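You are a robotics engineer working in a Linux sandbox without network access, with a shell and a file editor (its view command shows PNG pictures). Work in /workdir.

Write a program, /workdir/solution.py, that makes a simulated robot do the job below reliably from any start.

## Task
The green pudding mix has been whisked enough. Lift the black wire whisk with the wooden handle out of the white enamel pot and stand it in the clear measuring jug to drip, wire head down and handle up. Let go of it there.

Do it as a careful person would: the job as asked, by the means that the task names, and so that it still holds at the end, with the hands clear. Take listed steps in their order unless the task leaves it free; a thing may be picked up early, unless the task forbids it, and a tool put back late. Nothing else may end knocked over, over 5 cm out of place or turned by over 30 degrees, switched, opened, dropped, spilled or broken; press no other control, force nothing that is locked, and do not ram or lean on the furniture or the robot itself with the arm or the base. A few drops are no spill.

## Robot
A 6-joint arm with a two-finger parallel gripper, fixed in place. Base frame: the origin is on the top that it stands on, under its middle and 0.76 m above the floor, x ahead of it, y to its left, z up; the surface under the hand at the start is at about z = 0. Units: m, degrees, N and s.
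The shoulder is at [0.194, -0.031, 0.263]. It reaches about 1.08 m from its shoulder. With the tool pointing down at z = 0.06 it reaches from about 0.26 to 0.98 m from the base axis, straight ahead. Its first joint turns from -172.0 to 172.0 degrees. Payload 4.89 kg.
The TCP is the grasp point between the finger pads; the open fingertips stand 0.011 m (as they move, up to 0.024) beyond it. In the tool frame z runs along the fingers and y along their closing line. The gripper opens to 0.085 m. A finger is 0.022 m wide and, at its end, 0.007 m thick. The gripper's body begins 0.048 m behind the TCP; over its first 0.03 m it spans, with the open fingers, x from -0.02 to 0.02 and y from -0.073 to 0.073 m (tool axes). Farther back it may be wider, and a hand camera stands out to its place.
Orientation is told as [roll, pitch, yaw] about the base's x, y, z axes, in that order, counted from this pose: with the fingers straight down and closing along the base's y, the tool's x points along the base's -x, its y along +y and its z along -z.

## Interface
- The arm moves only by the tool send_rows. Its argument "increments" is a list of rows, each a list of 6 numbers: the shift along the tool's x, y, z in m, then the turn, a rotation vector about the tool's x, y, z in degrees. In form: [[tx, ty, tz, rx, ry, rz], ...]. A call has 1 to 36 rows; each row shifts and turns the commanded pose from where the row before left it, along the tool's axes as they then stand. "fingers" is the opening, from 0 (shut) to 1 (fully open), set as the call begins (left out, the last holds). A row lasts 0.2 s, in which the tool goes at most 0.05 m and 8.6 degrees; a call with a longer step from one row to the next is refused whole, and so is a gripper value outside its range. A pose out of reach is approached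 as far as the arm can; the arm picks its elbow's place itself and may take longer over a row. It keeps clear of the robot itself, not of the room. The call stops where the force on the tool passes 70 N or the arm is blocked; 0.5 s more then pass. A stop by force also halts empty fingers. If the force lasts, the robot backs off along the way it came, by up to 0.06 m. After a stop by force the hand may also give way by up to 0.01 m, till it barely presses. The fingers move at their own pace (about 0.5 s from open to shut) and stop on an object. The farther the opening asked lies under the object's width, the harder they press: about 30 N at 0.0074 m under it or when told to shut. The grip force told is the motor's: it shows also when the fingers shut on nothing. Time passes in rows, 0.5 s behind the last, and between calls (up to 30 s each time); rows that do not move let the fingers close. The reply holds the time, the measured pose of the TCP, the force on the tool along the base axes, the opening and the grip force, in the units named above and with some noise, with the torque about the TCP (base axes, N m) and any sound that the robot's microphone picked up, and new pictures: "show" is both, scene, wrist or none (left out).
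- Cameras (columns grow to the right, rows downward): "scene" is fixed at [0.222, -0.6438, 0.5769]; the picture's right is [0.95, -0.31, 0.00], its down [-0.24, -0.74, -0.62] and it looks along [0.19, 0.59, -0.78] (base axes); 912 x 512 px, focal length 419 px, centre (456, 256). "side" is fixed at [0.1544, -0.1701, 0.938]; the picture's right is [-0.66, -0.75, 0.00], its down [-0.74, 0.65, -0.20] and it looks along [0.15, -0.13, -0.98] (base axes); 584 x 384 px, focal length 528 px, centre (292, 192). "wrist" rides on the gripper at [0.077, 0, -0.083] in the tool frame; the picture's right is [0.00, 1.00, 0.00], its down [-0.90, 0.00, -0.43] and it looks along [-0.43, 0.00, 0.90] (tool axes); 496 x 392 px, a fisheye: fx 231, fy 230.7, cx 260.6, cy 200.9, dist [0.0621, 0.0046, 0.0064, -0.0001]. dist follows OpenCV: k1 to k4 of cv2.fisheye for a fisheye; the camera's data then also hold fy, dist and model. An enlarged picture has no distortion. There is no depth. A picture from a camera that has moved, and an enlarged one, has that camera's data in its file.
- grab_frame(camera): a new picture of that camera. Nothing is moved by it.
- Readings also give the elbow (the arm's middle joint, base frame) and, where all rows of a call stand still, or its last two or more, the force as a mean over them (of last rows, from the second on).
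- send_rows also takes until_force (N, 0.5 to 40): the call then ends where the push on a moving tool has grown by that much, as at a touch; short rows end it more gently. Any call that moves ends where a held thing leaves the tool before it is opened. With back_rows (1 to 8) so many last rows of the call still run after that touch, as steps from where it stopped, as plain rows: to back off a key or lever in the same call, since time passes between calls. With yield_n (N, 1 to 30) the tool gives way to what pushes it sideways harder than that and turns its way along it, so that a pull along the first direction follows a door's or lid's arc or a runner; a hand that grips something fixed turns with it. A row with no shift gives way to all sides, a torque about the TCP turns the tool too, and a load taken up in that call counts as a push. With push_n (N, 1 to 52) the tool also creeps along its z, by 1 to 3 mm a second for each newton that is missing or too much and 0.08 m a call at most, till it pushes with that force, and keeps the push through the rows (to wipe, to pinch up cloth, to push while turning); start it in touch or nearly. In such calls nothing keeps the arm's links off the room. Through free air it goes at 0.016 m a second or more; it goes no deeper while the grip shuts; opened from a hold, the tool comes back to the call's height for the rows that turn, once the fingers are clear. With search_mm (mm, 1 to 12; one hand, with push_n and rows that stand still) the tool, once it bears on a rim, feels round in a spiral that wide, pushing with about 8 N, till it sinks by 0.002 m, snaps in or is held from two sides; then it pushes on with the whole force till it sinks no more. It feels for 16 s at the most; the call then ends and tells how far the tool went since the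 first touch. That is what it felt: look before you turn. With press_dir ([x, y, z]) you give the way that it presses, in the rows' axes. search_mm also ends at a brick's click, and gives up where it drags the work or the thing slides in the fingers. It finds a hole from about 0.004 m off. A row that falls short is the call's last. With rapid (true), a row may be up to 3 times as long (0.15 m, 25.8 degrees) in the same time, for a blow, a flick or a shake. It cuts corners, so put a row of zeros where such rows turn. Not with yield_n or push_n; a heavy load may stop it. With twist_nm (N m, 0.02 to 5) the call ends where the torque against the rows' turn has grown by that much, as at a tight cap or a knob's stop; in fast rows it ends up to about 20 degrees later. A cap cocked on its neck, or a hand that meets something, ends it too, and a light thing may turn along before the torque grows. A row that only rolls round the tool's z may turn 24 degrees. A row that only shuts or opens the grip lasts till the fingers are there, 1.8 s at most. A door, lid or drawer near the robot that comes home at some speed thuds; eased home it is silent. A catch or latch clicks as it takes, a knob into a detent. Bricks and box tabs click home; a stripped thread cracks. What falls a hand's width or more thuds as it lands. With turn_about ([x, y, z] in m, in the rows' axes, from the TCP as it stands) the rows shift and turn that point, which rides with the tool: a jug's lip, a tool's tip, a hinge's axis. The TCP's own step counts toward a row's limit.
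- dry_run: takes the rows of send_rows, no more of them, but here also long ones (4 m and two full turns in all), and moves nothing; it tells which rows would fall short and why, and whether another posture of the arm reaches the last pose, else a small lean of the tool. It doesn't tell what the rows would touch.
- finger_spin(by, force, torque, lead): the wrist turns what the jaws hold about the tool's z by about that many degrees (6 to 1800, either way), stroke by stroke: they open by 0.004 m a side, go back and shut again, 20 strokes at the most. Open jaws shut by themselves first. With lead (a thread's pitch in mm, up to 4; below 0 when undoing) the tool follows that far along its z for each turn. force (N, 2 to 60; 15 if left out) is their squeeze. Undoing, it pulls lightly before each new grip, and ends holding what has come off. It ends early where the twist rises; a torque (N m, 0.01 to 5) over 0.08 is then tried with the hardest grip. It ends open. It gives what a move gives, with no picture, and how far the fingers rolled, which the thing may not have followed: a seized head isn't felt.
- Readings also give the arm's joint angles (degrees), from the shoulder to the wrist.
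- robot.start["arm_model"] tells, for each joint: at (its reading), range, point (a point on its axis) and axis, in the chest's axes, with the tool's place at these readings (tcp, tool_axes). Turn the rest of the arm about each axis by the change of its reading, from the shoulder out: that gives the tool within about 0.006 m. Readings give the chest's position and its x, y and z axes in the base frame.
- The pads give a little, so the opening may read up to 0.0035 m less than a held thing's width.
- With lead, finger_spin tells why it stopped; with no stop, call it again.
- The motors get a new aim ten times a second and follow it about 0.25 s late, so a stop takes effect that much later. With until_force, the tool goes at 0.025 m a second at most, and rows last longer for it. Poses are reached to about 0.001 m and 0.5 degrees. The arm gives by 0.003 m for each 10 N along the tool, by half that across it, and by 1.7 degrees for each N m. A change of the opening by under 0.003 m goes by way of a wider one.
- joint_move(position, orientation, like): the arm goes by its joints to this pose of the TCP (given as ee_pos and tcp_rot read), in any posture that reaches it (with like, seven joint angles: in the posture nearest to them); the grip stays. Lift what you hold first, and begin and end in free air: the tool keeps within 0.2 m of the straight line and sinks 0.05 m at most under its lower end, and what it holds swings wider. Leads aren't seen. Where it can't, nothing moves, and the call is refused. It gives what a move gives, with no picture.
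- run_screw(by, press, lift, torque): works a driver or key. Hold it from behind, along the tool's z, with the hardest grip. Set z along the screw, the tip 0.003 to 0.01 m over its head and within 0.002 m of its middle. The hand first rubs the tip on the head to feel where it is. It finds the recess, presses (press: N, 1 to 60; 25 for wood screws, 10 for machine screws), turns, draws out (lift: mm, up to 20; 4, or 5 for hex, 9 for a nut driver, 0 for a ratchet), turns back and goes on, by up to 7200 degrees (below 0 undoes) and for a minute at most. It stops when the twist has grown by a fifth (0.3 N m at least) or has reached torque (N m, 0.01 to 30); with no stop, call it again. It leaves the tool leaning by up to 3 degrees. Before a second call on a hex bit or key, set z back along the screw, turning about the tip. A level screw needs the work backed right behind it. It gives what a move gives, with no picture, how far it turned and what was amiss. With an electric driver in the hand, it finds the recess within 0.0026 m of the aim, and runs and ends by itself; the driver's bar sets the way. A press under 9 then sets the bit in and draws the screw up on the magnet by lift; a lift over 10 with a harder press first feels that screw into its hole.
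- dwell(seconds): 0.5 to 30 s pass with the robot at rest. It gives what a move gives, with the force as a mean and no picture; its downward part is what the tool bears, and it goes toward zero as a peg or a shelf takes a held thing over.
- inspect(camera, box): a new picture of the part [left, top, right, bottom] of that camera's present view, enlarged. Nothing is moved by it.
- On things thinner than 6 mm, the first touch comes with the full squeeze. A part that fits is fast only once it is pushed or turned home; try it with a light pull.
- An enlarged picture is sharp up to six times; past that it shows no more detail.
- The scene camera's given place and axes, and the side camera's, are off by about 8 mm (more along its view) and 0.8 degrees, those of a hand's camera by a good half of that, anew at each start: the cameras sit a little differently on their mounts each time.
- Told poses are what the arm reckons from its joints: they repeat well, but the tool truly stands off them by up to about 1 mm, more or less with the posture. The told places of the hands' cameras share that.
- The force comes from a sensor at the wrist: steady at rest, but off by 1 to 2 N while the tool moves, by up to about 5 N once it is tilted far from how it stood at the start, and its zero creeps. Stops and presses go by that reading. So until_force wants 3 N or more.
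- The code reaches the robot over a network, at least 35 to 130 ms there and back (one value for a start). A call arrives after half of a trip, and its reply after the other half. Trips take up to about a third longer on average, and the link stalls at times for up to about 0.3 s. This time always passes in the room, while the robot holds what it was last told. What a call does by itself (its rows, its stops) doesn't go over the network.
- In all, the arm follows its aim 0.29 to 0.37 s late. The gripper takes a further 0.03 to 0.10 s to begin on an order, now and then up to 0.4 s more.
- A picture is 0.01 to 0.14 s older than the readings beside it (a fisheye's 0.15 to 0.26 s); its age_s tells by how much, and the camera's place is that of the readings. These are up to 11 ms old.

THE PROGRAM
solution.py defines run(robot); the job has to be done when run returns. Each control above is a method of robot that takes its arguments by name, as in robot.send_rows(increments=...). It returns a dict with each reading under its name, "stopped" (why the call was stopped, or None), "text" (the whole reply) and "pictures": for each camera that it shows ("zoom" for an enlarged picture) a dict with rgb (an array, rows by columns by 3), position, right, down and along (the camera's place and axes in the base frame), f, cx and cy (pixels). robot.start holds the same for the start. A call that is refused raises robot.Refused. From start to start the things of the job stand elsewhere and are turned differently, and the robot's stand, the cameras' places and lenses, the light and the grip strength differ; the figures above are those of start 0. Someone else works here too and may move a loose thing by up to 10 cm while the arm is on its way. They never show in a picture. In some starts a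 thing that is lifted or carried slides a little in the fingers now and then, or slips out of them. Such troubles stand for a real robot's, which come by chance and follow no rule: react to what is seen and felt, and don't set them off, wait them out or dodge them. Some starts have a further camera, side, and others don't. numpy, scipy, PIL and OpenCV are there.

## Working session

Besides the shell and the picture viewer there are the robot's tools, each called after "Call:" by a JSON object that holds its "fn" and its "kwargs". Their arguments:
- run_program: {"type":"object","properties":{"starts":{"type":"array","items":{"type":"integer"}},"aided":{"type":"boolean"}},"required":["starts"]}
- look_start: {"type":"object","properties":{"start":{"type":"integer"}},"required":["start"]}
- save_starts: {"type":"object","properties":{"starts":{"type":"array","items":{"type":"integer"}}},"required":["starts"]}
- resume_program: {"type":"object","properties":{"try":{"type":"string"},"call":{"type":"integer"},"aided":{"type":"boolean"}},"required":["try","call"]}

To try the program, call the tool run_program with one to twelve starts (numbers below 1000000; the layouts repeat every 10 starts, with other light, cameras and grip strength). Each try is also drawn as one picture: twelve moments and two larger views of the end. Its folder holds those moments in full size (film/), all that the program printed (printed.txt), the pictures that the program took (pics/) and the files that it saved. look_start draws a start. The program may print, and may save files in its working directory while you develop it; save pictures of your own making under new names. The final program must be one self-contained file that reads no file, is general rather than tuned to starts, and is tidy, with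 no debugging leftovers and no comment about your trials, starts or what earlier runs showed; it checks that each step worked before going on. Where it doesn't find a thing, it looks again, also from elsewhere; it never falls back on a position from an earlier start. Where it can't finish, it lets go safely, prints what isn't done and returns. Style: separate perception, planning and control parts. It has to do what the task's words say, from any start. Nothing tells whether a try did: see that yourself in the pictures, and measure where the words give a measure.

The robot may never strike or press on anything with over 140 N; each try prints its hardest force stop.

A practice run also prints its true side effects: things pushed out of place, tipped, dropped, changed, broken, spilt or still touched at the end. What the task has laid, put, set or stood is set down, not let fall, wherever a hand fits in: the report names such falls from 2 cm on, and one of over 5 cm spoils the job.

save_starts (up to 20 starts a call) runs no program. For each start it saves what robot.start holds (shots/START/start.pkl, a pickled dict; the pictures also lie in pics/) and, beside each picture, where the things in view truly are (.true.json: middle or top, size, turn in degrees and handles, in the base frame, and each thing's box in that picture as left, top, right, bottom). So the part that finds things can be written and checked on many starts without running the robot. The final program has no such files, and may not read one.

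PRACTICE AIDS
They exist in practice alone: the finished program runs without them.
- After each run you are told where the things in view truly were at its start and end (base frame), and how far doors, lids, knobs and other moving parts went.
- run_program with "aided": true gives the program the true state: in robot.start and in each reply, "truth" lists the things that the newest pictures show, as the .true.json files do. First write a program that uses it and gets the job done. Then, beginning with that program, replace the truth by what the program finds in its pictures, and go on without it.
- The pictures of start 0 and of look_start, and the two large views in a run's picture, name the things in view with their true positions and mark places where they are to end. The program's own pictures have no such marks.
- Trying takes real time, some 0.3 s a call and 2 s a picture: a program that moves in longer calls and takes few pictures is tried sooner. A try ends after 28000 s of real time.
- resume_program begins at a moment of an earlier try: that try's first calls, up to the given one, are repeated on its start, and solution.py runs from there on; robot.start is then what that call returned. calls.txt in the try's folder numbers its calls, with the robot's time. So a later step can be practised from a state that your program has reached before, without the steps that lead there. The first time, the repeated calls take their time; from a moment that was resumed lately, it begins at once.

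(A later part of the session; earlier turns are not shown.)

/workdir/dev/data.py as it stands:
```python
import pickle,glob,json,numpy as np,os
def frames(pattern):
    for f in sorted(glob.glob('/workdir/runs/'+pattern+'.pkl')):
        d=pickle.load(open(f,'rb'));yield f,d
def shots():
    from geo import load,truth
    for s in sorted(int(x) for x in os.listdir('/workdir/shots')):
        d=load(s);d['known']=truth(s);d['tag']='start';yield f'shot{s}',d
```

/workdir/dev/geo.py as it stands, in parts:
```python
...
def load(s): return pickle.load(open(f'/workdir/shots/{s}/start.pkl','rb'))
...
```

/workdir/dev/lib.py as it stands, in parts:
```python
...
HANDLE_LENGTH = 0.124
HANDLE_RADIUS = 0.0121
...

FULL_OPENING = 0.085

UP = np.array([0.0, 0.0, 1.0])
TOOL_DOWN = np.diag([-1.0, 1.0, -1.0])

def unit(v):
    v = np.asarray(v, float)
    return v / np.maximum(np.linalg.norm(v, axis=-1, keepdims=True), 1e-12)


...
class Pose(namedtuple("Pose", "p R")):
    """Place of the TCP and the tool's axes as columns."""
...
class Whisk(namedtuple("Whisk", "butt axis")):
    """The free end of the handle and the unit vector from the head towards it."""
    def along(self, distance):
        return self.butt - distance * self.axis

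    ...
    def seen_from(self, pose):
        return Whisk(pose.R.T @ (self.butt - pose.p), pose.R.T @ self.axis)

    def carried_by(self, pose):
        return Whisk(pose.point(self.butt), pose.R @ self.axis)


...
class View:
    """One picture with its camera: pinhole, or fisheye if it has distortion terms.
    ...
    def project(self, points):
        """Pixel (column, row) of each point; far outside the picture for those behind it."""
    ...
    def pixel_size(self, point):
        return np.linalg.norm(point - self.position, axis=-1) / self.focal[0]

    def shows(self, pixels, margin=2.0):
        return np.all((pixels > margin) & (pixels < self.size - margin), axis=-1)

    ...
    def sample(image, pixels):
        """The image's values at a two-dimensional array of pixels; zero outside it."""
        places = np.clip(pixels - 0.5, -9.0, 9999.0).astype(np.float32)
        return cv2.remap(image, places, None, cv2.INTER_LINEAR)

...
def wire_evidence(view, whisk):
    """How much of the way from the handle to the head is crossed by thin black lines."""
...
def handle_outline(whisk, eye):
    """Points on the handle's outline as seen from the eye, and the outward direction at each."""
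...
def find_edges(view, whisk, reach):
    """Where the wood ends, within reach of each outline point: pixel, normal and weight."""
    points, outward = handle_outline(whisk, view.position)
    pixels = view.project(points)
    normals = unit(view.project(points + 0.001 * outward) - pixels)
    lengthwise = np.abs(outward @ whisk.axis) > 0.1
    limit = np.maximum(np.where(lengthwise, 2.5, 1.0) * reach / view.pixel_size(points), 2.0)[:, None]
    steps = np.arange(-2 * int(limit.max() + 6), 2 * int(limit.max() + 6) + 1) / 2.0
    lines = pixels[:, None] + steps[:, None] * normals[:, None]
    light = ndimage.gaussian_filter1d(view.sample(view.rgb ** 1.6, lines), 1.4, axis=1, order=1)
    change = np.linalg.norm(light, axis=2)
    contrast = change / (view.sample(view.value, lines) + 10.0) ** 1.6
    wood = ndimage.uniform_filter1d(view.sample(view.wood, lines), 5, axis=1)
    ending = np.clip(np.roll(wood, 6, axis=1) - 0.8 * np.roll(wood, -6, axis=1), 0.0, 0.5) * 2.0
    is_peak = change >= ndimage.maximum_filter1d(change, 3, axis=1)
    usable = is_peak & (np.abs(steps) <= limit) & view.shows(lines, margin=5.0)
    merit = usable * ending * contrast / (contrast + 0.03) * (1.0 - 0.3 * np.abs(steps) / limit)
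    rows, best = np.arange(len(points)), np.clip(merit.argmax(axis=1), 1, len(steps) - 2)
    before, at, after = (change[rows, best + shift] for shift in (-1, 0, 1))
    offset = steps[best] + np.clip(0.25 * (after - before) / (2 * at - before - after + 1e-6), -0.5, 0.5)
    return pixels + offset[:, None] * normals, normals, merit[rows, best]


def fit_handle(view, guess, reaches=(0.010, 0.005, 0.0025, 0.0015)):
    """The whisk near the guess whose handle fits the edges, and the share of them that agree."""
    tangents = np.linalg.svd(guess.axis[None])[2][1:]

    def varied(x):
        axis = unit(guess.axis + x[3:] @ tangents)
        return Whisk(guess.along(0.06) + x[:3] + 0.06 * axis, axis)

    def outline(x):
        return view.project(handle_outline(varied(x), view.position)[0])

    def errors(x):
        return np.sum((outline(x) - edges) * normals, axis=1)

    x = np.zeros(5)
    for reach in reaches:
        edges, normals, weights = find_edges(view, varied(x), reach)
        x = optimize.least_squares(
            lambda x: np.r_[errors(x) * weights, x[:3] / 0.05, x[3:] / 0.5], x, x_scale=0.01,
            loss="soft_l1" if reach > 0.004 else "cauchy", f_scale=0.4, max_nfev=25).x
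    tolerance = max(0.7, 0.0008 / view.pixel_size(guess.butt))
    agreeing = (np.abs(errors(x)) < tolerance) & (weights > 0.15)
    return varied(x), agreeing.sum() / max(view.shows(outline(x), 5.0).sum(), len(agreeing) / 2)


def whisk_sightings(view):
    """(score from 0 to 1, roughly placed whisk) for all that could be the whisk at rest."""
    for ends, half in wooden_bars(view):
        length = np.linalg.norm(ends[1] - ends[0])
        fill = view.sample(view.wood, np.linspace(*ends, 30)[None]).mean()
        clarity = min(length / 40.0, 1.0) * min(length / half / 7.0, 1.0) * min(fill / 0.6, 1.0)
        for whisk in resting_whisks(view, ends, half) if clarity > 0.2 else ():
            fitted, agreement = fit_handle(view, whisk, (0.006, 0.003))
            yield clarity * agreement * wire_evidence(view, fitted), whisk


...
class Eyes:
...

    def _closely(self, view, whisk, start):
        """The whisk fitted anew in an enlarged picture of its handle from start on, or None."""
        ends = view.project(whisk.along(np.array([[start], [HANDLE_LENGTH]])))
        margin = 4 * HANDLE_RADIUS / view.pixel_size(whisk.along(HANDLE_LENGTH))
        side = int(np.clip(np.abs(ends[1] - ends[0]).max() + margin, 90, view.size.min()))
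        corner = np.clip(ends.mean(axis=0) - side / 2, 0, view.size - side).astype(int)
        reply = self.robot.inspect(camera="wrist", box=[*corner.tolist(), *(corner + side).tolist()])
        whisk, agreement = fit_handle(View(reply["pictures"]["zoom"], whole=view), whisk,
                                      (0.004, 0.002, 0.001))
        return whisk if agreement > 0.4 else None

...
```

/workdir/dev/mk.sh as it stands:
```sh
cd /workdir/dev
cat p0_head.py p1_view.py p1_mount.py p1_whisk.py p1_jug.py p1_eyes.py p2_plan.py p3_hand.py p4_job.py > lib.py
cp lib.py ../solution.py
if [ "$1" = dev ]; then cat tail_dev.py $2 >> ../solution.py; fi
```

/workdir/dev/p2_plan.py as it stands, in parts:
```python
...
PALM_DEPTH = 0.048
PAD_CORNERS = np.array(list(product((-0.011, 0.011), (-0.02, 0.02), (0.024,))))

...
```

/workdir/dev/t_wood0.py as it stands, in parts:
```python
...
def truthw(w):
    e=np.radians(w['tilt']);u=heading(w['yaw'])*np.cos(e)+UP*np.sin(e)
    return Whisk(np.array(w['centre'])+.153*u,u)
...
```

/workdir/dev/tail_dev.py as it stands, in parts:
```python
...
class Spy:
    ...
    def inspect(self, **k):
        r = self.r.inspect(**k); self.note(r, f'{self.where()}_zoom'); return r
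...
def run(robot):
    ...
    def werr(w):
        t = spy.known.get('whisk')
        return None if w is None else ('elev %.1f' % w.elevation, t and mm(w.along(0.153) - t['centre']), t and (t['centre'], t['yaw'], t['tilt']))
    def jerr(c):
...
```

View /workdir/runs/006_start101/film.png

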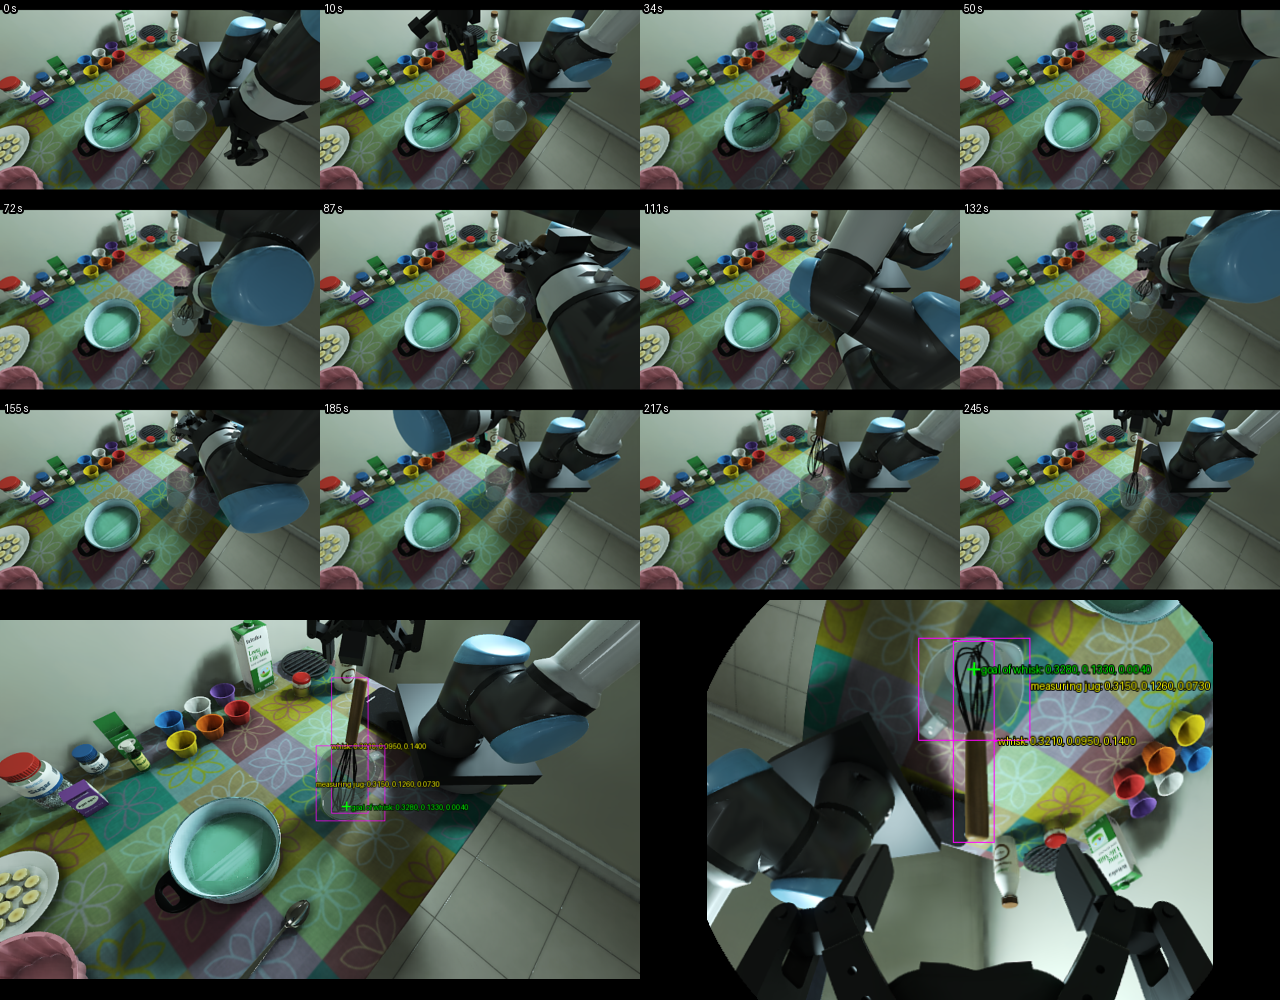

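```bash
cd /workdir/dev; grep -h "held_whisk" ../runs/006_start100/dev.log ../runs/006_start104/dev.log | cut -c1-200; cat > t_h0.py <<'E'
from lib import *
from data import *
import glob,sys
def pairs(pattern,stages=('pick_up','bring','lower')):
    for f,d in frames(pattern+'/*_zoom'):
        st=d['state']
        if st['held'] is None: continue
        n=int(f.split('/')[-1][:2]);g=glob.glob(f.rsplit('/',1)[0]+f'/{n-1:02d}_*')[0];w=pickle.load(open(g,'rb'))
        v=View(w['pictures']['wrist'],st['offset']);z=View(d['pictures']['zoom'],whole=v)
        yield f,v,z,Pose(*st['pose']),Whisk(*st['held']),w['known']['whisk']
def draw(v,fit,K=1,reach=.002):
    im=cv2.resize((255*(v.rgb[...,::-1]/255)**.6).astype(np.uint8),None,fx=K,fy=K,interpolation=cv2.INTER_CUBIC)
    px,n,wt=find_edges(v,fit,reach)
    for p,q,k in zip(v.project(handle_outline(fit,v.position)[0]),px,wt):
        cv2.circle(im,tuple((p*K).astype(int)),2,(0,0,255),-1)
        if k>.15: cv2.circle(im,tuple((q*K).astype(int)),2,(0,255,0),-1)
    return im
if __name__=='__main__':
    ims=[]
    for f,v,z,P,h,t in list(pairs('006_start101'))[:6]:
        a=fit_handle(v,h.carried_by(P))[0];b,ag=fit_handle(z,a,(.004,.002,.001))
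        ims.append(np.vstack([draw(v,a,2)[:,372:692],draw(z,b)[:,88:408]]))
    cv2.imwrite('/tmp/a.png',np.hstack(ims))
E
python3 t_h0.py
```

```text
18 held_whisk 0.3s ([-17.3, -0.3, -30.3], 'slant 26.7', 'tip', [120.0, 1.5, 243.2], ('elev 63.2', [0.4, 1.0, -4.9]))
20 held_whisk 0.3s ([-26.5, -0.6, -16.0], 'slant 30.9', 'tip', [130.8, 3.9, 246.4], ('elev 59.3', [1.4, -0.8, -14.2]))
22 held_whisk 0.2s ([-19.2, 0.2, -28.3], 'slant 27.4', 'tip', [121.9, 0.9, 243.2], ('elev 86.5', [-2.4, -1.0, -4.8]))
24 held_whisk 0.2s ([-19.5, -0.1, -28.5], 'slant 27.7', 'tip', [123.0, 0.5, 242.3], ('elev 89.7', [-1.4, -1.5, -4.9]))
26 held_whisk 0.2s ([-27.1, -1.7, -26.4], 'slant 32.4', 'tip', [136.6, 4.2, 232.1], ('elev 85.1', [2.3, 0.6, -2.7]))
18 held_whisk 0.2s ([-27.6, 0.5, -27.9], 'slant 41.7', 'tip', [176.0, -1.7, 200.5], ('elev 48.2', [1.4, -1.3, -6.2]))
20 held_whisk 0.3s ([-30.9, -0.5, -27.2], 'slant 44.1', 'tip', [182.1, -0.1, 192.4], ('elev 66.9', [1.2, -1.0, -3.6]))
22 held_whisk 0.2s ([-27.8, 0.7, -28.4], 'slant 41.7', 'tip', [175.7, -1.8, 200.1], ('elev 87.4', [-0.9, 3.1, -5.0]))
26 held_whisk 0.2s ([-33.9, 0.0, -24.7], 'slant 46.1', 'tip', [186.5, -0.3, 187.6], ('elev 85.7', [1.7, -1.6, -3.4]))
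28 held_whisk 0.3s ([-33.3, -0.3, -25.7], 'slant 45.7', 'tip', [185.7, 0.7, 188.1], ('elev 89.7', [0.7, -1.7, -3.9]))
```

View /tmp/a.png

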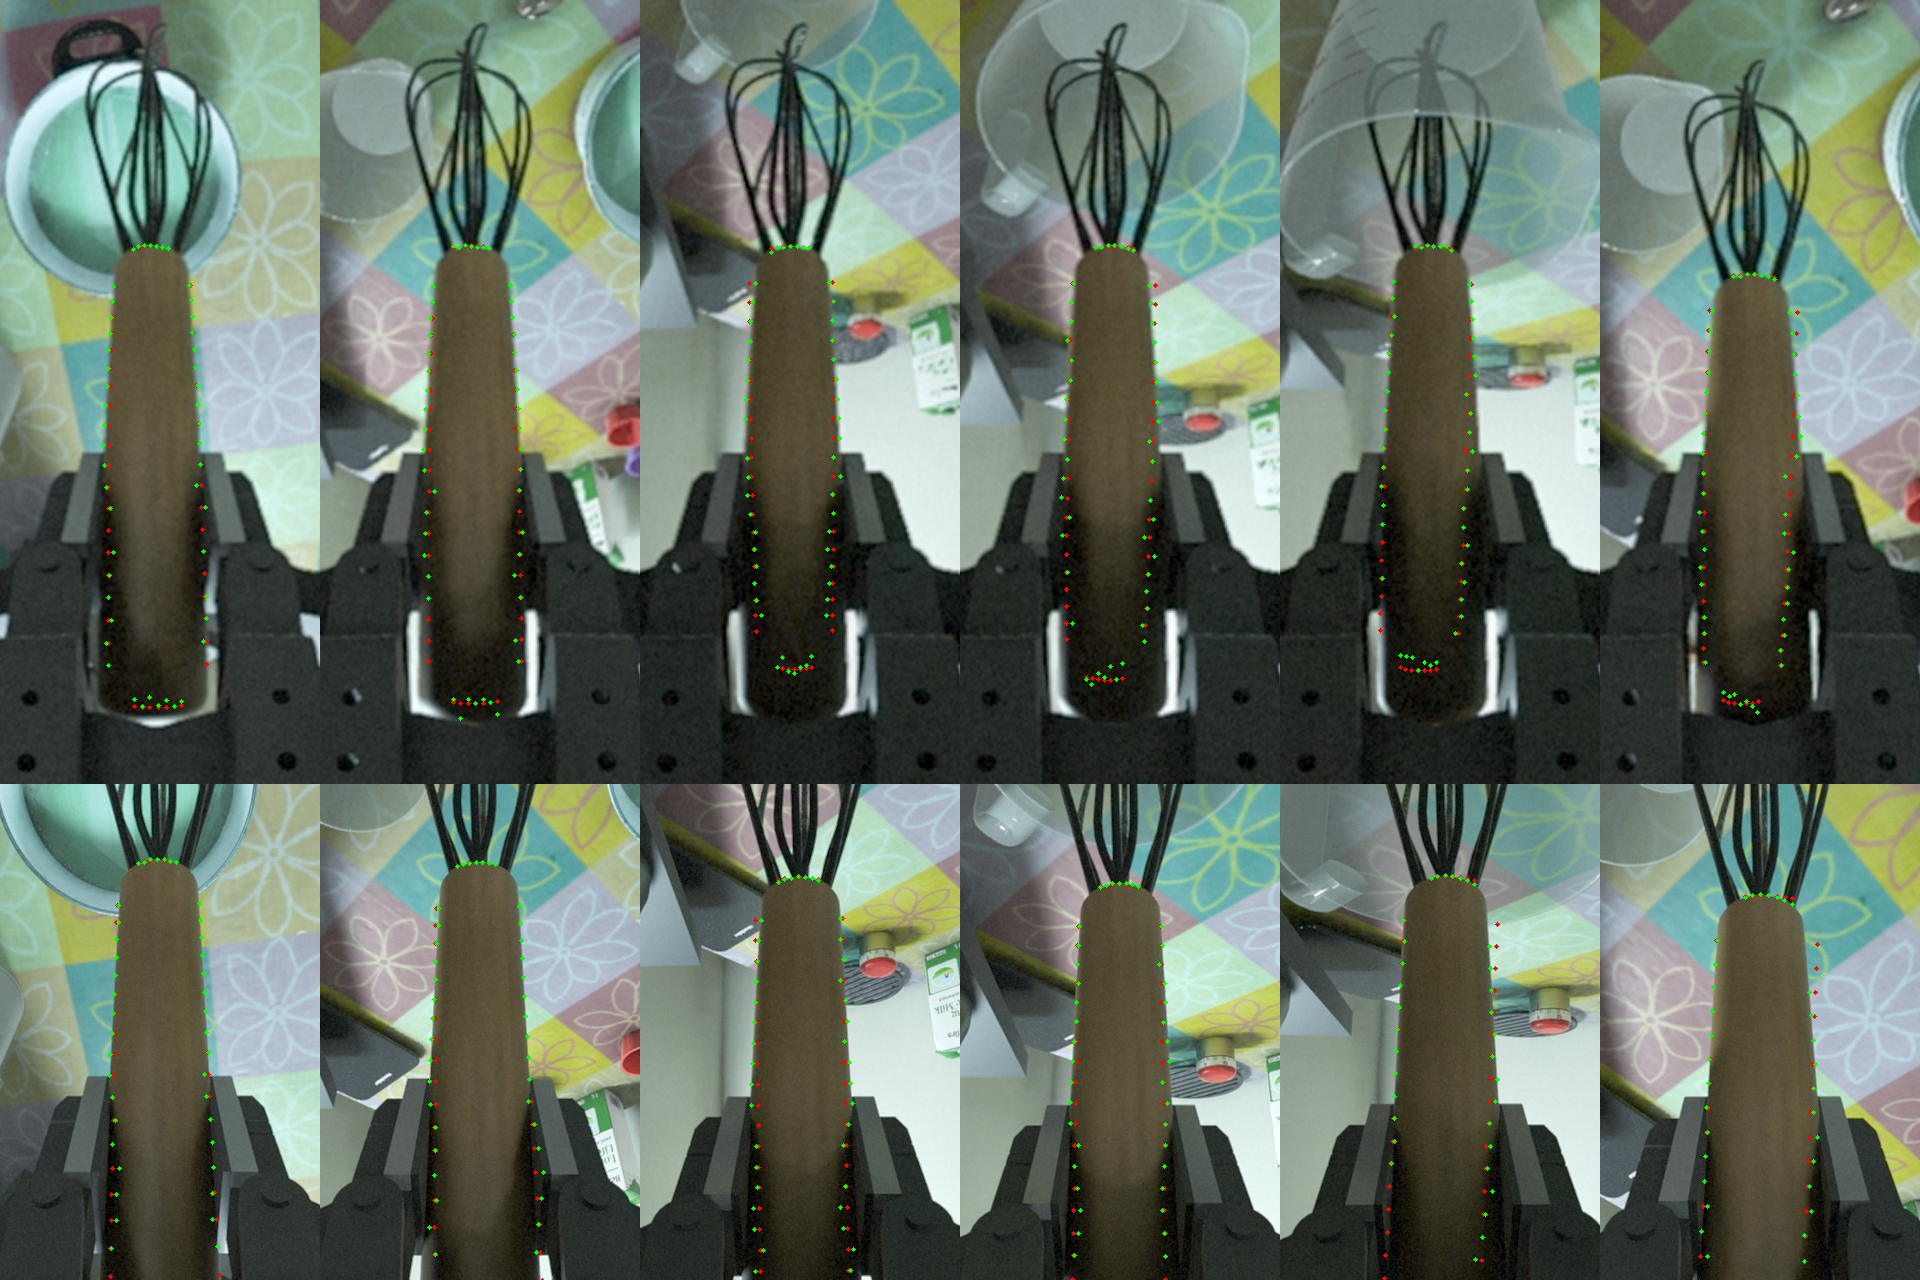

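```bash
cd /workdir/dev; python3 - <<'E'
s=open('p1_whisk.py').read()
s=s.replace("(view.sample(view.value, lines) + 10.0) ** 1.6","(view.sample(view.value, lines) + 25.0) ** 1.6").replace("contrast + 0.03","contrast + 0.02")
a=s.index('def fit_handle');b=s.index('def whisk_sightings')
s=s[:a]+'''def fit_handle(view, guess, reaches=(0.010, 0.005, 0.0025, 0.0015), grip=None):
    """The whisk near the guess whose handle fits the edges, and the share of them that agree.

    With grip, the pose of the hand that holds it, the part in the fingers' shadow is left out,
    and the handle mainly swings and slides between the pads.
    """
    anchor = grip.p if grip else guess.along(HANDLE_LENGTH / 2)
    from_butt = (guess.butt - anchor) @ guess.axis
    sideways = unit(np.cross(guess.axis, anchor - view.position))
    frame = np.array([np.cross(sideways, guess.axis), sideways, guess.axis])
    play = np.array([U_PLAY, 0.002, 0.02, 0.3, 0.03] if grip else [0.05, 0.05, 0.05, 0.5, 0.5])

    def varied(x):
        axis = unit(guess.axis + x[3:] @ frame[:2])
        return Whisk(guess.along(from_butt) + x[:3] @ frame + from_butt * axis, axis)

    def errors(x):
        outline = view.project(handle_outline(varied(x), view.position)[0])
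        return np.sum((outline - edges) * normals, axis=1)

    x = np.zeros(5)
    for reach in reaches:
        points = handle_outline(varied(x), view.position)[0]
        in_sight = view.shows(view.project(points), 5.0)
        if grip:
            in_sight &= (points - grip.p) @ grip.R[:, 2] > PAD_REACH
        edges, normals, weights = find_edges(view, varied(x), reach)
        weights, slack = weights * in_sight, max(0.4, 0.1 * reach / view.pixel_size(anchor))
        x = optimize.least_squares(
            lambda x: np.r_[slack * np.arcsinh(errors(x) / slack) * weights, x / play], x,
            x_scale=0.01, max_nfev=25).x
    tolerance = max(0.7, 0.0008 / view.pixel_size(anchor))
    agreeing = (np.abs(errors(x)) < tolerance) & (weights > 0.15)
    return varied(x), agreeing.sum() / max(in_sight.sum(), 20)


'''+s[b:]
open('p1_whisk.py','w').write(s)
s=open('p0_head.py').read().replace("FULL_OPENING = 0.085\n","FULL_OPENING = 0.085\nPAD_REACH = 0.024                # of the shut fingers, beyond the TCP\nU_PLAY=.002\n");open('p0_head.py','w').write(s)
s=open('p2_plan.py').read().replace("(0.024,)","(PAD_REACH,)");open('p2_plan.py','w').write(s)
E
sh mk.sh dev
cat > t_cal3.py <<'E'
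import lib,glob
from lib import *
from data import *
from t_wood0 import truthw
np.set_printoptions(suppress=True,linewidth=170,precision=1)
D=[]
for f,d in frames('00[6-9]*/*_zoom'):
    st=d['state']
    if st['held'] is not None or 'check' in f: continue
    n=int(f.split('/')[-1][:2]);w=pickle.load(open(glob.glob(f.rsplit('/',1)[0]+f'/{n-1:02d}_*')[0],'rb'))
    t=w['known']['whisk']
    if t['tilt']!=25: continue
    v=View(w['pictures']['wrist'],st['offset']);D.append((d['tag'][:4],v,View(d['pictures']['zoom'],whole=v),truthw(t)))
for L,r in((.124,.0121),(.124,.0124),(.126,.0124),(.128,.0124),(.126,.0126),(.128,.0126),(.13,.0126)):
    lib.HANDLE_LENGTH=L;lib.HANDLE_RADIUS=r;lib.HANDLE_END_RADIUS=r-.0015
    E={}
    for t,v,z,w in D:
        fit,ag=fit_handle(z,fit_handle(v,w)[0],(.004,.002,.001));side=unit(np.cross(UP,w.axis));e=fit.along(.04)-w.along(.04)
        E.setdefault(t,[]).append([1e3*e@w.axis,1e3*e@side,1e3*e@np.cross(w.axis,side),fit.elevation-25.1,100*ag])
    print(L,r,*[f'{t} {np.mean(e,0)}±{np.std(e,0)[[0,2,3]]}' for t,e in E.items()])
E
python3 t_cal3.py
```

```text
0.124 0.0121 find [-3.8 -1.   5.1  3.  97.5]±[2.6 0.5 3.9] appr [-2.9 -1.3  1.4  0.4 92. ]±[0.5 0.2 0.3] pick [-6.1 -0.9 -0.4  1.6 90.7]±[2.8 0.1 2.1]
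0.124 0.0124 find [-4.1 -1.2 -1.9 -2.6 96.3]±[2.7 0.6 4.5] appr [-4.1 -1.1 -2.3 -1.6 90.1]±[0.5 0.3 0.9] pick [-5.9 -0.8 -2.9 -0.2 92. ]±[2.5 0.3 1.7]
0.126 0.0124 find [-4.1 -1.1 -1.6  1.4 97.5]±[2.7 0.7 4. ] appr [-4.2 -1.1 -2.6 -0.2 92. ]±[0.4 0.2 0.4] pick [-5.7 -0.8 -3.1  1.  91.4]±[2.5 0.2 2. ]
0.128 0.0124 find [-4.5 -1.1 -2.2  4.3 98.1]±[2.5 0.5 3.7] appr [-4.2 -1.1 -2.7  1.  92. ]±[0.3 0.1 0.2] pick [-5.6 -0.8 -3.   2.3 88.9]±[2.5 0.3 2.2]
0.126 0.0126 find [-4.4 -1.2 -6.7 -2.6 95.7]±[2.7 0.5 4.6] appr [-5.  -1.  -5.1 -1.5 90.7]±[0.7 0.5 0.9] pick [-5.6 -0.7 -4.9 -0.3 90.7]±[2.3 0.4 1.8]
0.128 0.0126 find [-4.5 -1.1 -6.4  1.4 96.9]±[2.7 0.6 4. ] appr [-5.1 -1.  -5.3 -0.3 92. ]±[0.6 0.5 0.5] pick [-5.5 -0.7 -4.8  1.  91.4]±[2.3 0.3 2. ]
0.13 0.0126 find [-3.1 -1.2 -7.2  1.9 98.8]±[0.2 0.1 0.4] appr [-5.1 -0.9 -5.4  1.  92. ]±[0.6 0.4 0.2] pick [-5.3 -0.7 -4.9  2.2 88.3]±[2.4 0.3 2.2]
```

```bash
cd /workdir/dev; sed -i 's/^HANDLE_LENGTH = .*/HANDLE_LENGTH = 0.125/; s/^HANDLE_RADIUS = .*/HANDLE_RADIUS = 0.0123/; s/^WHISK_LENGTH = .*/WHISK_LENGTH = 0.302/' p0_head.py; sed -i 's/along(0.153)/along(0.149)/' tail_dev.py; sed -i 's/+.153\*u/+.149*u/' t_wood0.py
python3 - <<'E'
s=open('/workdir/dev/p1_eyes.py').read()
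a=s.index('    def _closely')
s=s[:a]+'''    def _closely(self, view, whisk, grip=None):
        """The whisk fitted anew in an enlarged picture of its handle, or None."""
        start = 0.0 if grip is None else (whisk.butt - grip.p) @ whisk.axis + PAD_REACH
        ends = view.project(whisk.along(np.array([[start], [HANDLE_LENGTH]])))
        margin = 4 * HANDLE_RADIUS / view.pixel_size(whisk.along(HANDLE_LENGTH))
        side = int(np.clip(np.abs(ends[1] - ends[0]).max() + margin, 90, view.size.min()))
        corner = np.clip(ends.mean(axis=0) - side / 2, 0, view.size - side).astype(int)
        reply = self.robot.inspect(camera="wrist", box=[*corner.tolist(), *(corner + side).tolist()])
        return View(reply["pictures"]["zoom"], whole=view)

    def resting_whisk(self, view, expected):
        """The whisk where it is expected or wherever else the view shows it, or None."""
        guesses = [expected] + [whisk for score, whisk in whisk_sightings(view) if score > 0.25]
        fits = [fit_handle(view, guess) for guess in guesses]
        scores = [agreement * min(wire_evidence(view, whisk), 0.5) for whisk, agreement in fits]
        best = int(np.argmax(scores + 0.03 * (np.arange(len(fits)) == 0)))
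        if scores[best] < 0.18:
            return None
        whisk, agreement = fit_handle(self._closely(view, fits[best][0]), fits[best][0], (0.004, 0.002, 0.001))
        return whisk if agreement > 0.4 else None

    def held_whisk(self, view, grip, held):
        """The whisk as it now sits in the fingers, in the tool frame, or None."""
        whisk, agreement = fit_handle(view, held.carried_by(grip), grip=grip)
        close = self._closely(view, whisk, grip)
        swung = whisk.seen_from(grip)
        whisk, agreement = fit_handle(close, whisk, (0.004, 0.002, 0.001), grip)
        return whisk.seen_from(grip) if agreement > 0.5 else None
'''
open('/workdir/dev/p1_eyes.py','w').write(s)
E
sh mk.sh dev
cat > t_h1.py <<'E'
import lib
from t_h0 import *
np.set_printoptions(suppress=True,linewidth=190,precision=1)
D={s:list(pairs(f'006_start{s}')) for s in(100,101,104)}
for U in(.001,.002,.004):
  lib.U_PLAY=U
  for s,L in D.items():
    h0=L[0][4];out=[];h=h0
    for f,v,z,P,_,t in L[:7]:
        a,g1=fit_handle(v,h0.carried_by(P),grip=P);b,g2=fit_handle(z,a,(.004,.002,.001),P)
        tc=P.R.T@(np.array(t['centre'])-P.p);n=np.cross([0,1,0],-h0.axis)
        ea=a.seen_from(P).along(.149)-tc;eb=b.seen_from(P).along(.149)-tc
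        out.append([1e3*(tc-h0.along(.149))@n,1e3*(tc-h0.along(.149))@h0.axis,1e3*ea@n,1e3*ea@h0.axis,1e3*eb@n,1e3*eb@h0.axis,1e3*eb[1],100*g2])
    print(U,s,'true perp, true along, a perp, a along, b perp, b along, b y, ag');print(np.array(out).T)
E
python3 t_h1.py
```

```text
0.001 100 true perp, true along, a perp, a along, b perp, b along, b y, ag
[[  1.1   1.4   0.7   1.    1.3]
 [ -1.7  -1.2  -2.   -1.7  -1.7]
 [ -7.2  -5.4  -8.6  -9.4 -12.3]
 [ -4.5  -2.6  -5.3  -6.4  -9.1]
 [ -6.1  -6.1  -7.2  -7.6  -7.8]
 [ -3.1  -3.3  -3.6  -4.5  -4.1]
 [  0.    0.3  -0.5   0.2  -0.2]
 [100.   96.6 100.  100.  100. ]]
0.001 101 true perp, true along, a perp, a along, b perp, b along, b y, ag
[[  2.6   3.    2.1   2.3   2.4  -3.5  -3.2]
 [  1.5   1.8   1.6   1.9   1.6  11.4  10.8]
 [ -6.1  -6.1  -7.3  -6.6  -7.2  -2.5  -2. ]
 [ -3.8  -4.2  -5.4  -4.8  -5.5  -3.1  -2.3]
 [ -5.4  -5.4  -5.   -5.5  -6.1  -0.7  -0.5]
 [ -3.2  -3.6  -3.4  -3.6  -4.3  -1.6  -1. ]
 [ -1.4  -0.5  -0.8  -1.4  -0.9  -0.2  -0.4]
 [100.  100.  100.  100.  100.  100.  100. ]]
0.001 104 true perp, true along, a perp, a along, b perp, b along, b y, ag
[[  8.7   9.3   8.8   8.4   8.6]
 [  5.8   5.8   5.7   5.6   6.2]
 [ -9.1  -5.7  -9.5  -7.3  -6.6]
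 [ -4.9  -2.2  -4.7  -3.1  -3.3]
 [ -6.7  -4.8  -6.7  -5.2  -5.1]
 [ -3.5  -1.4  -2.8  -1.7  -2.2]
 [ -0.9  -1.1  -0.9  -1.   -0.4]
 [100.  100.  100.  100.  100. ]]
0.002 100 true perp, true along, a perp, a along, b perp, b along, b y, ag
[[  1.1   1.4   0.7   1.    1.3]
 [ -1.7  -1.2  -2.   -1.7  -1.7]
 [ -7.   -5.2  -8.6  -9.3 -12.5]
 [ -4.4  -2.5  -5.2  -6.3  -9.2]
 [ -5.8  -5.5  -7.4  -7.2  -7.5]
 [ -3.   -2.8  -3.7  -4.3  -3.9]
 [  0.    0.3  -0.6   0.3  -0.2]
 [100.   87.1 100.   96.6 100. ]]
0.002 101 true perp, true along, a perp, a along, b perp, b along, b y, ag
[[  2.6   3.    2.1   2.3   2.4  -3.5  -3.2]
 [  1.5   1.8   1.6   1.9   1.6  11.4  10.8]
 [ -6.   -5.9  -7.2  -6.4  -6.9  -2.6  -2.3]
 [ -3.7  -4.1  -5.3  -4.7  -5.4  -3.1  -2.4]
 [ -5.2  -5.2  -5.8  -5.1  -5.3  -1.4  -1.4]
 [ -3.1  -3.5  -4.1  -3.5  -3.8  -1.8  -1.3]
 [ -1.4  -0.5  -0.9  -1.4  -0.8  -0.2  -0.6]
 [100.  100.  100.  100.  100.  100.  100. ]]
0.002 104 true perp, true along, a perp, a along, b perp, b along, b y, ag
[[  8.7   9.3   8.8   8.4   8.6]
 [  5.8   5.8   5.7   5.6   6.2]
 [ -9.   -5.7  -9.4  -7.1  -6.6]
 [ -4.9  -2.2  -4.6  -3.   -3.3]
 [ -6.5  -4.9  -6.6  -4.8  -4.9]
 [ -3.4  -1.4  -2.7  -1.6  -2.1]
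 [ -0.9  -1.1  -0.9  -1.   -0.4]
 [100.  100.  100.  100.  100. ]]
0.004 100 true perp, true along, a perp, a along, b perp, b along, b y, ag
[[  1.1   1.4   0.7   1.    1.3]
 [ -1.7  -1.2  -2.   -1.7  -1.7]
 [ -6.8  -4.7  -8.8  -8.9 -12.7]
 [ -4.3  -2.1  -5.2  -6.1  -9.4]
 [ -5.6  -4.9  -7.6  -6.7  -6.4]
 [ -2.8  -2.5  -3.9  -4.   -3.1]
 [  0.    0.2  -0.6   0.3  -0.2]
 [100.   96.6 100.  100.  100. ]]
0.004 101 true perp, true along, a perp, a along, b perp, b along, b y, ag
[[  2.6   3.    2.1   2.3   2.4  -3.5  -3.2]
 [  1.5   1.8   1.6   1.9   1.6  11.4  10.8]
 [ -5.8  -5.6  -7.1  -6.   -6.4  -3.1  -2.7]
 [ -3.6  -4.   -5.3  -4.6  -5.1  -3.3  -2.4]
 [ -5.   -5.1  -4.8  -4.4  -5.   -3.   -3.4]
 [ -3.   -3.4  -3.4  -3.2  -3.7  -2.3  -2.1]
 [ -1.4  -0.5  -0.8  -1.3  -0.8  -0.3  -0.7]
 [100.  100.  100.  100.  100.  100.  100. ]]
0.004 104 true perp, true along, a perp, a along, b perp, b along, b y, ag
[[  8.7   9.3   8.8   8.4   8.6]
 [  5.8   5.8   5.7   5.6   6.2]
 [ -8.9  -5.9  -9.3  -6.7  -6.4]
 [ -4.9  -2.2  -4.7  -2.9  -3.3]
 [ -6.1  -5.   -6.2  -4.2  -4.5]
 [ -3.3  -1.5  -2.6  -1.5  -2. ]
 [ -0.9  -1.1  -0.9  -1.   -0.3]
 [100.  100.  100.  100.  100. ]]
```

```bash
cd /workdir/dev && cat mk.sh && wc -l p*.py && cat p0_head.py p1_view.py p1_mount.py
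```

```text
cd /workdir/dev
cat p0_head.py p1_view.py p1_mount.py p1_whisk.py p1_jug.py p1_eyes.py p2_plan.py p3_hand.py p4_job.py > lib.py
cp lib.py ../solution.py
if [ "$1" = dev ]; then cat tail_dev.py $2 >> ../solution.py; fi
  122 p0_head.py
   51 p1_eyes.py
  103 p1_jug.py
   30 p1_mount.py
   75 p1_view.py
  160 p1_whisk.py
  337 p2_plan.py
   73 p3_hand.py
  277 p4_job.py
 1228 total
"""Lift the whisk out of the pot and stand it, head down, in the measuring jug.

Perception fits shape models of the wooden handle and of the clear jug to the pictures.
Planning picks grasps and paths that the arm can reach with room to spare.
Control runs them and checks each step by sight and touch.
Units are metres and degrees, in the base frame unless told otherwise.
"""
from collections import namedtuple
from functools import cached_property
from itertools import product

import cv2
import numpy as np
from scipy import ndimage, optimize
from scipy.spatial.transform import Rotation

# ---------------------------------------------------------------------------------------
# Shapes and geometry
# ---------------------------------------------------------------------------------------

WHISK_LENGTH = 0.302
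HANDLE_LENGTH = 0.125
HANDLE_RADIUS = 0.0123
HANDLE_END_RADIUS = 0.011
HEAD_RADIUS = 0.032
HEAD_FROM_TIP = 0.055            # where the wire head is widest

JUG_HEIGHT = 0.145
JUG_FLOOR = 0.004
JUG_RIM_RADIUS = 0.0595
JUG_BASE_RADIUS = 0.0495
JUG_SPOUT_REACH = 0.071
JUG_HANDLE_REACH = 0.105
JUG_HANDLE_WIDTH = 0.021

POT_RADIUS = 0.105
POT_HEIGHT = 0.092

FULL_OPENING = 0.085
PAD_REACH = 0.024                # of the shut fingers, beyond the TCP
U_PLAY=.002

UP = np.array([0.0, 0.0, 1.0])
TOOL_DOWN = np.diag([-1.0, 1.0, -1.0])


def unit(v):
    v = np.asarray(v, float)
    return v / np.maximum(np.linalg.norm(v, axis=-1, keepdims=True), 1e-12)


def heading(degrees):
    return np.array([np.cos(np.radians(degrees)), np.sin(np.radians(degrees)), 0.0])


def bearing(v):
    return np.degrees(np.arctan2(v[1], v[0]))


def wrap(degrees):
    return (degrees + 180.0) % 360.0 - 180.0


def turn(axis, degrees):
    return Rotation.from_rotvec(unit(axis) * np.radians(degrees)).as_matrix()


def angle_between(a, b):
    return np.degrees(np.arccos(np.clip(unit(a) @ unit(b), -1.0, 1.0)))


def at_height(point, z):
    return np.array([point[0], point[1], z])


def flat_distance(a, b):
    return np.hypot(a[0] - b[0], a[1] - b[1])


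class Pose(namedtuple("Pose", "p R")):
    """Place of the TCP and the tool's axes as columns."""

    def shifted(self, by):
        return Pose(self.p + by, self.R)

    def backed_off(self, distance):
        return self.shifted(-distance * self.R[:, 2])

    def point(self, in_tool):
        return self.p + self.R @ in_tool

    def turn_to(self, other):
        """Rotation vector, in degrees about this pose's own axes, that leads to the other."""
        return Rotation.from_matrix(self.R.T @ other.R).as_rotvec(degrees=True)


class Whisk(namedtuple("Whisk", "butt axis")):
    """The free end of the handle and the unit vector from the head towards it."""

    def along(self, distance):
        return self.butt - distance * self.axis

    @property
    def head(self):
        return self.along(WHISK_LENGTH - HEAD_FROM_TIP)

    @property
    def tip(self):
        return self.along(WHISK_LENGTH)

    @property
    def elevation(self):
        return 90.0 - angle_between(self.axis, UP)

    def seen_from(self, pose):
        return Whisk(pose.R.T @ (self.butt - pose.p), pose.R.T @ self.axis)

    def carried_by(self, pose):
        return Whisk(pose.point(self.butt), pose.R @ self.axis)


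Jug = namedtuple("Jug", "centre spout")      # middle of the foot, bearing of the spout


# ---------------------------------------------------------------------------------------
# Perception
# ---------------------------------------------------------------------------------------

WOOD_TINT = np.array([0.21, -0.445])         # log(red / green), log(blue / green)
WOOD_SPREAD = np.array([0.09, 0.16])
GREY_TINT = np.array([-0.05, 0.01])


class View:
    """One picture with its camera: pinhole, or fisheye if it has distortion terms.

    An enlarged picture takes its place and colour cast from the whole view it is a part of.
    """

    def __init__(self, picture, offset=np.zeros(3), whole=None):
        self.rgb = np.asarray(picture["rgb"], np.float32)
        self.axes = unit([picture["right"], picture["down"], picture["along"]])
        self.position = whole.position if whole else picture["position"] + offset @ self.axes
        self.focal = np.array([picture["f"], picture.get("fy") or picture["f"]])
        self.centre = np.array([picture["cx"], picture["cy"]])
        self.dist = picture.get("dist") if picture.get("model") == "fisheye" else None
        self.size = np.array(self.rgb.shape[1::-1])
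        self.smooth = cv2.GaussianBlur(self.rgb, (0, 0), 0.8)
        self.value = self.smooth.max(axis=2)
        self.tint = np.log((self.smooth[..., ::2] + 2.0) / (self.smooth[..., 1:2] + 2.0))
        well_lit = (self.value > 25) & (self.value < 245)
        self.cast = whole.cast if whole else self.tint[well_lit].sum(axis=0) / (well_lit.sum() + 1)

    def _bent(self, angle):
        return angle * np.polyval([*self.dist[::-1], 1.0], angle * angle)

    def project(self, points):
        """Pixel (column, row) of each point; far outside the picture for those behind it."""
        local = (points - self.position) @ self.axes.T
        across, depth = local[..., :2], local[..., 2:]
        if self.dist is None:
            plane = across / np.maximum(depth, 1e-4)
        else:
            off = np.maximum(np.linalg.norm(across, axis=-1, keepdims=True), 1e-9)
            plane = across / off * self._bent(np.minimum(np.arctan2(off, depth), 1.6))
        return plane * self.focal + self.centre

    def rays(self, pixels):
        plane = (np.asarray(pixels, float) - self.centre) / self.focal
        if self.dist is not None:
            off = np.maximum(np.linalg.norm(plane, axis=-1, keepdims=True), 1e-9)
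            angles = np.linspace(0.0, 1.5, 200)
            plane = plane / off * np.tan(np.interp(off, self._bent(angles), angles))
        return unit(np.concatenate([plane, np.ones_like(plane[..., :1])], axis=-1) @ self.axes)

    def on_plane(self, pixels, z):
        rays = self.rays(pixels)
        return self.position + rays * (z - self.position[2]) / np.minimum(rays[..., 2:], -1e-6)

    def pixel_size(self, point):
        return np.linalg.norm(point - self.position, axis=-1) / self.focal[0]

    def shows(self, pixels, margin=2.0):
        return np.all((pixels > margin) & (pixels < self.size - margin), axis=-1)

    @staticmethod
    def sample(image, pixels):
        """The image's values at a two-dimensional array of pixels; zero outside it."""
        places = np.clip(pixels - 0.5, -9.0, 9999.0).astype(np.float32)
        return cv2.remap(image, places, None, cv2.INTER_LINEAR)

    @cached_property
    def wood(self):
        """How like the handle's wood each pixel's colour is, from 0 to 1."""
        off = (self.tint - 0.5 * self.cast - WOOD_TINT) / WOOD_SPREAD
        return np.exp(-0.5 * np.sum(off * off, axis=2)).astype(np.float32)



def pad_outline():
    """Pairs of points just inside and just outside the open pads' outline, in the tool frame."""
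    inner, outer, edge, tip = FULL_OPENING / 2, FULL_OPENING / 2 + 0.007, 0.011, 0.011
    stretches = [((-edge, inner, -0.020), (-edge, inner, tip - 0.002), (0, -1, 0), 10),
                 ((0.002 - edge, inner, tip), (edge - 0.002, inner, tip), (0, -1, 0), 8),
                 ((edge, inner + 0.001, tip), (edge, outer - 0.001, tip), (0.7, 0, 0.7), 5),
                 ((edge, outer, tip - 0.002), (edge, outer, 0.0), (0, 1, 0), 5)]
    pairs = np.vstack([np.linspace(a, b, count)[:, None] + np.outer([-0.0007, 0.0007], outward)
                       for a, b, outward, count in stretches])
    return np.vstack([pairs, pairs * [1, -1, 1]])


def mount_offset(sights):
    """How far the hand camera sits from its told place, along its own axes.

    The sights are (view, pose) with the fingers open; the pads serve as the known mark.
    """
    offset = np.zeros(3)
    for step, counts in ((0.0012, (11, 11, 9)), (0.0003, (5, 5, 7))):
        trials = offset + step * np.array(list(product(*(range(-n, n + 1) for n in counts)))) * [1, 1, 2]
        merit = -0.01 * np.sum((trials / [0.005, 0.005, 0.01]) ** 2, axis=1)
        for view, pose in sights:
            points = pose.p + pad_outline().reshape(-1, 3) @ pose.R.T
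            value = view.sample(view.value, view.project(points - (trials @ view.axes)[:, None])) + 10.0
            contrast = np.log(value[:, 1::2] / value[:, ::2])
            merit += np.mean(np.tanh(np.maximum(contrast, -0.6 * contrast) / 0.6), axis=1)
        offset = trials[merit.argmax()]
    return offset
```

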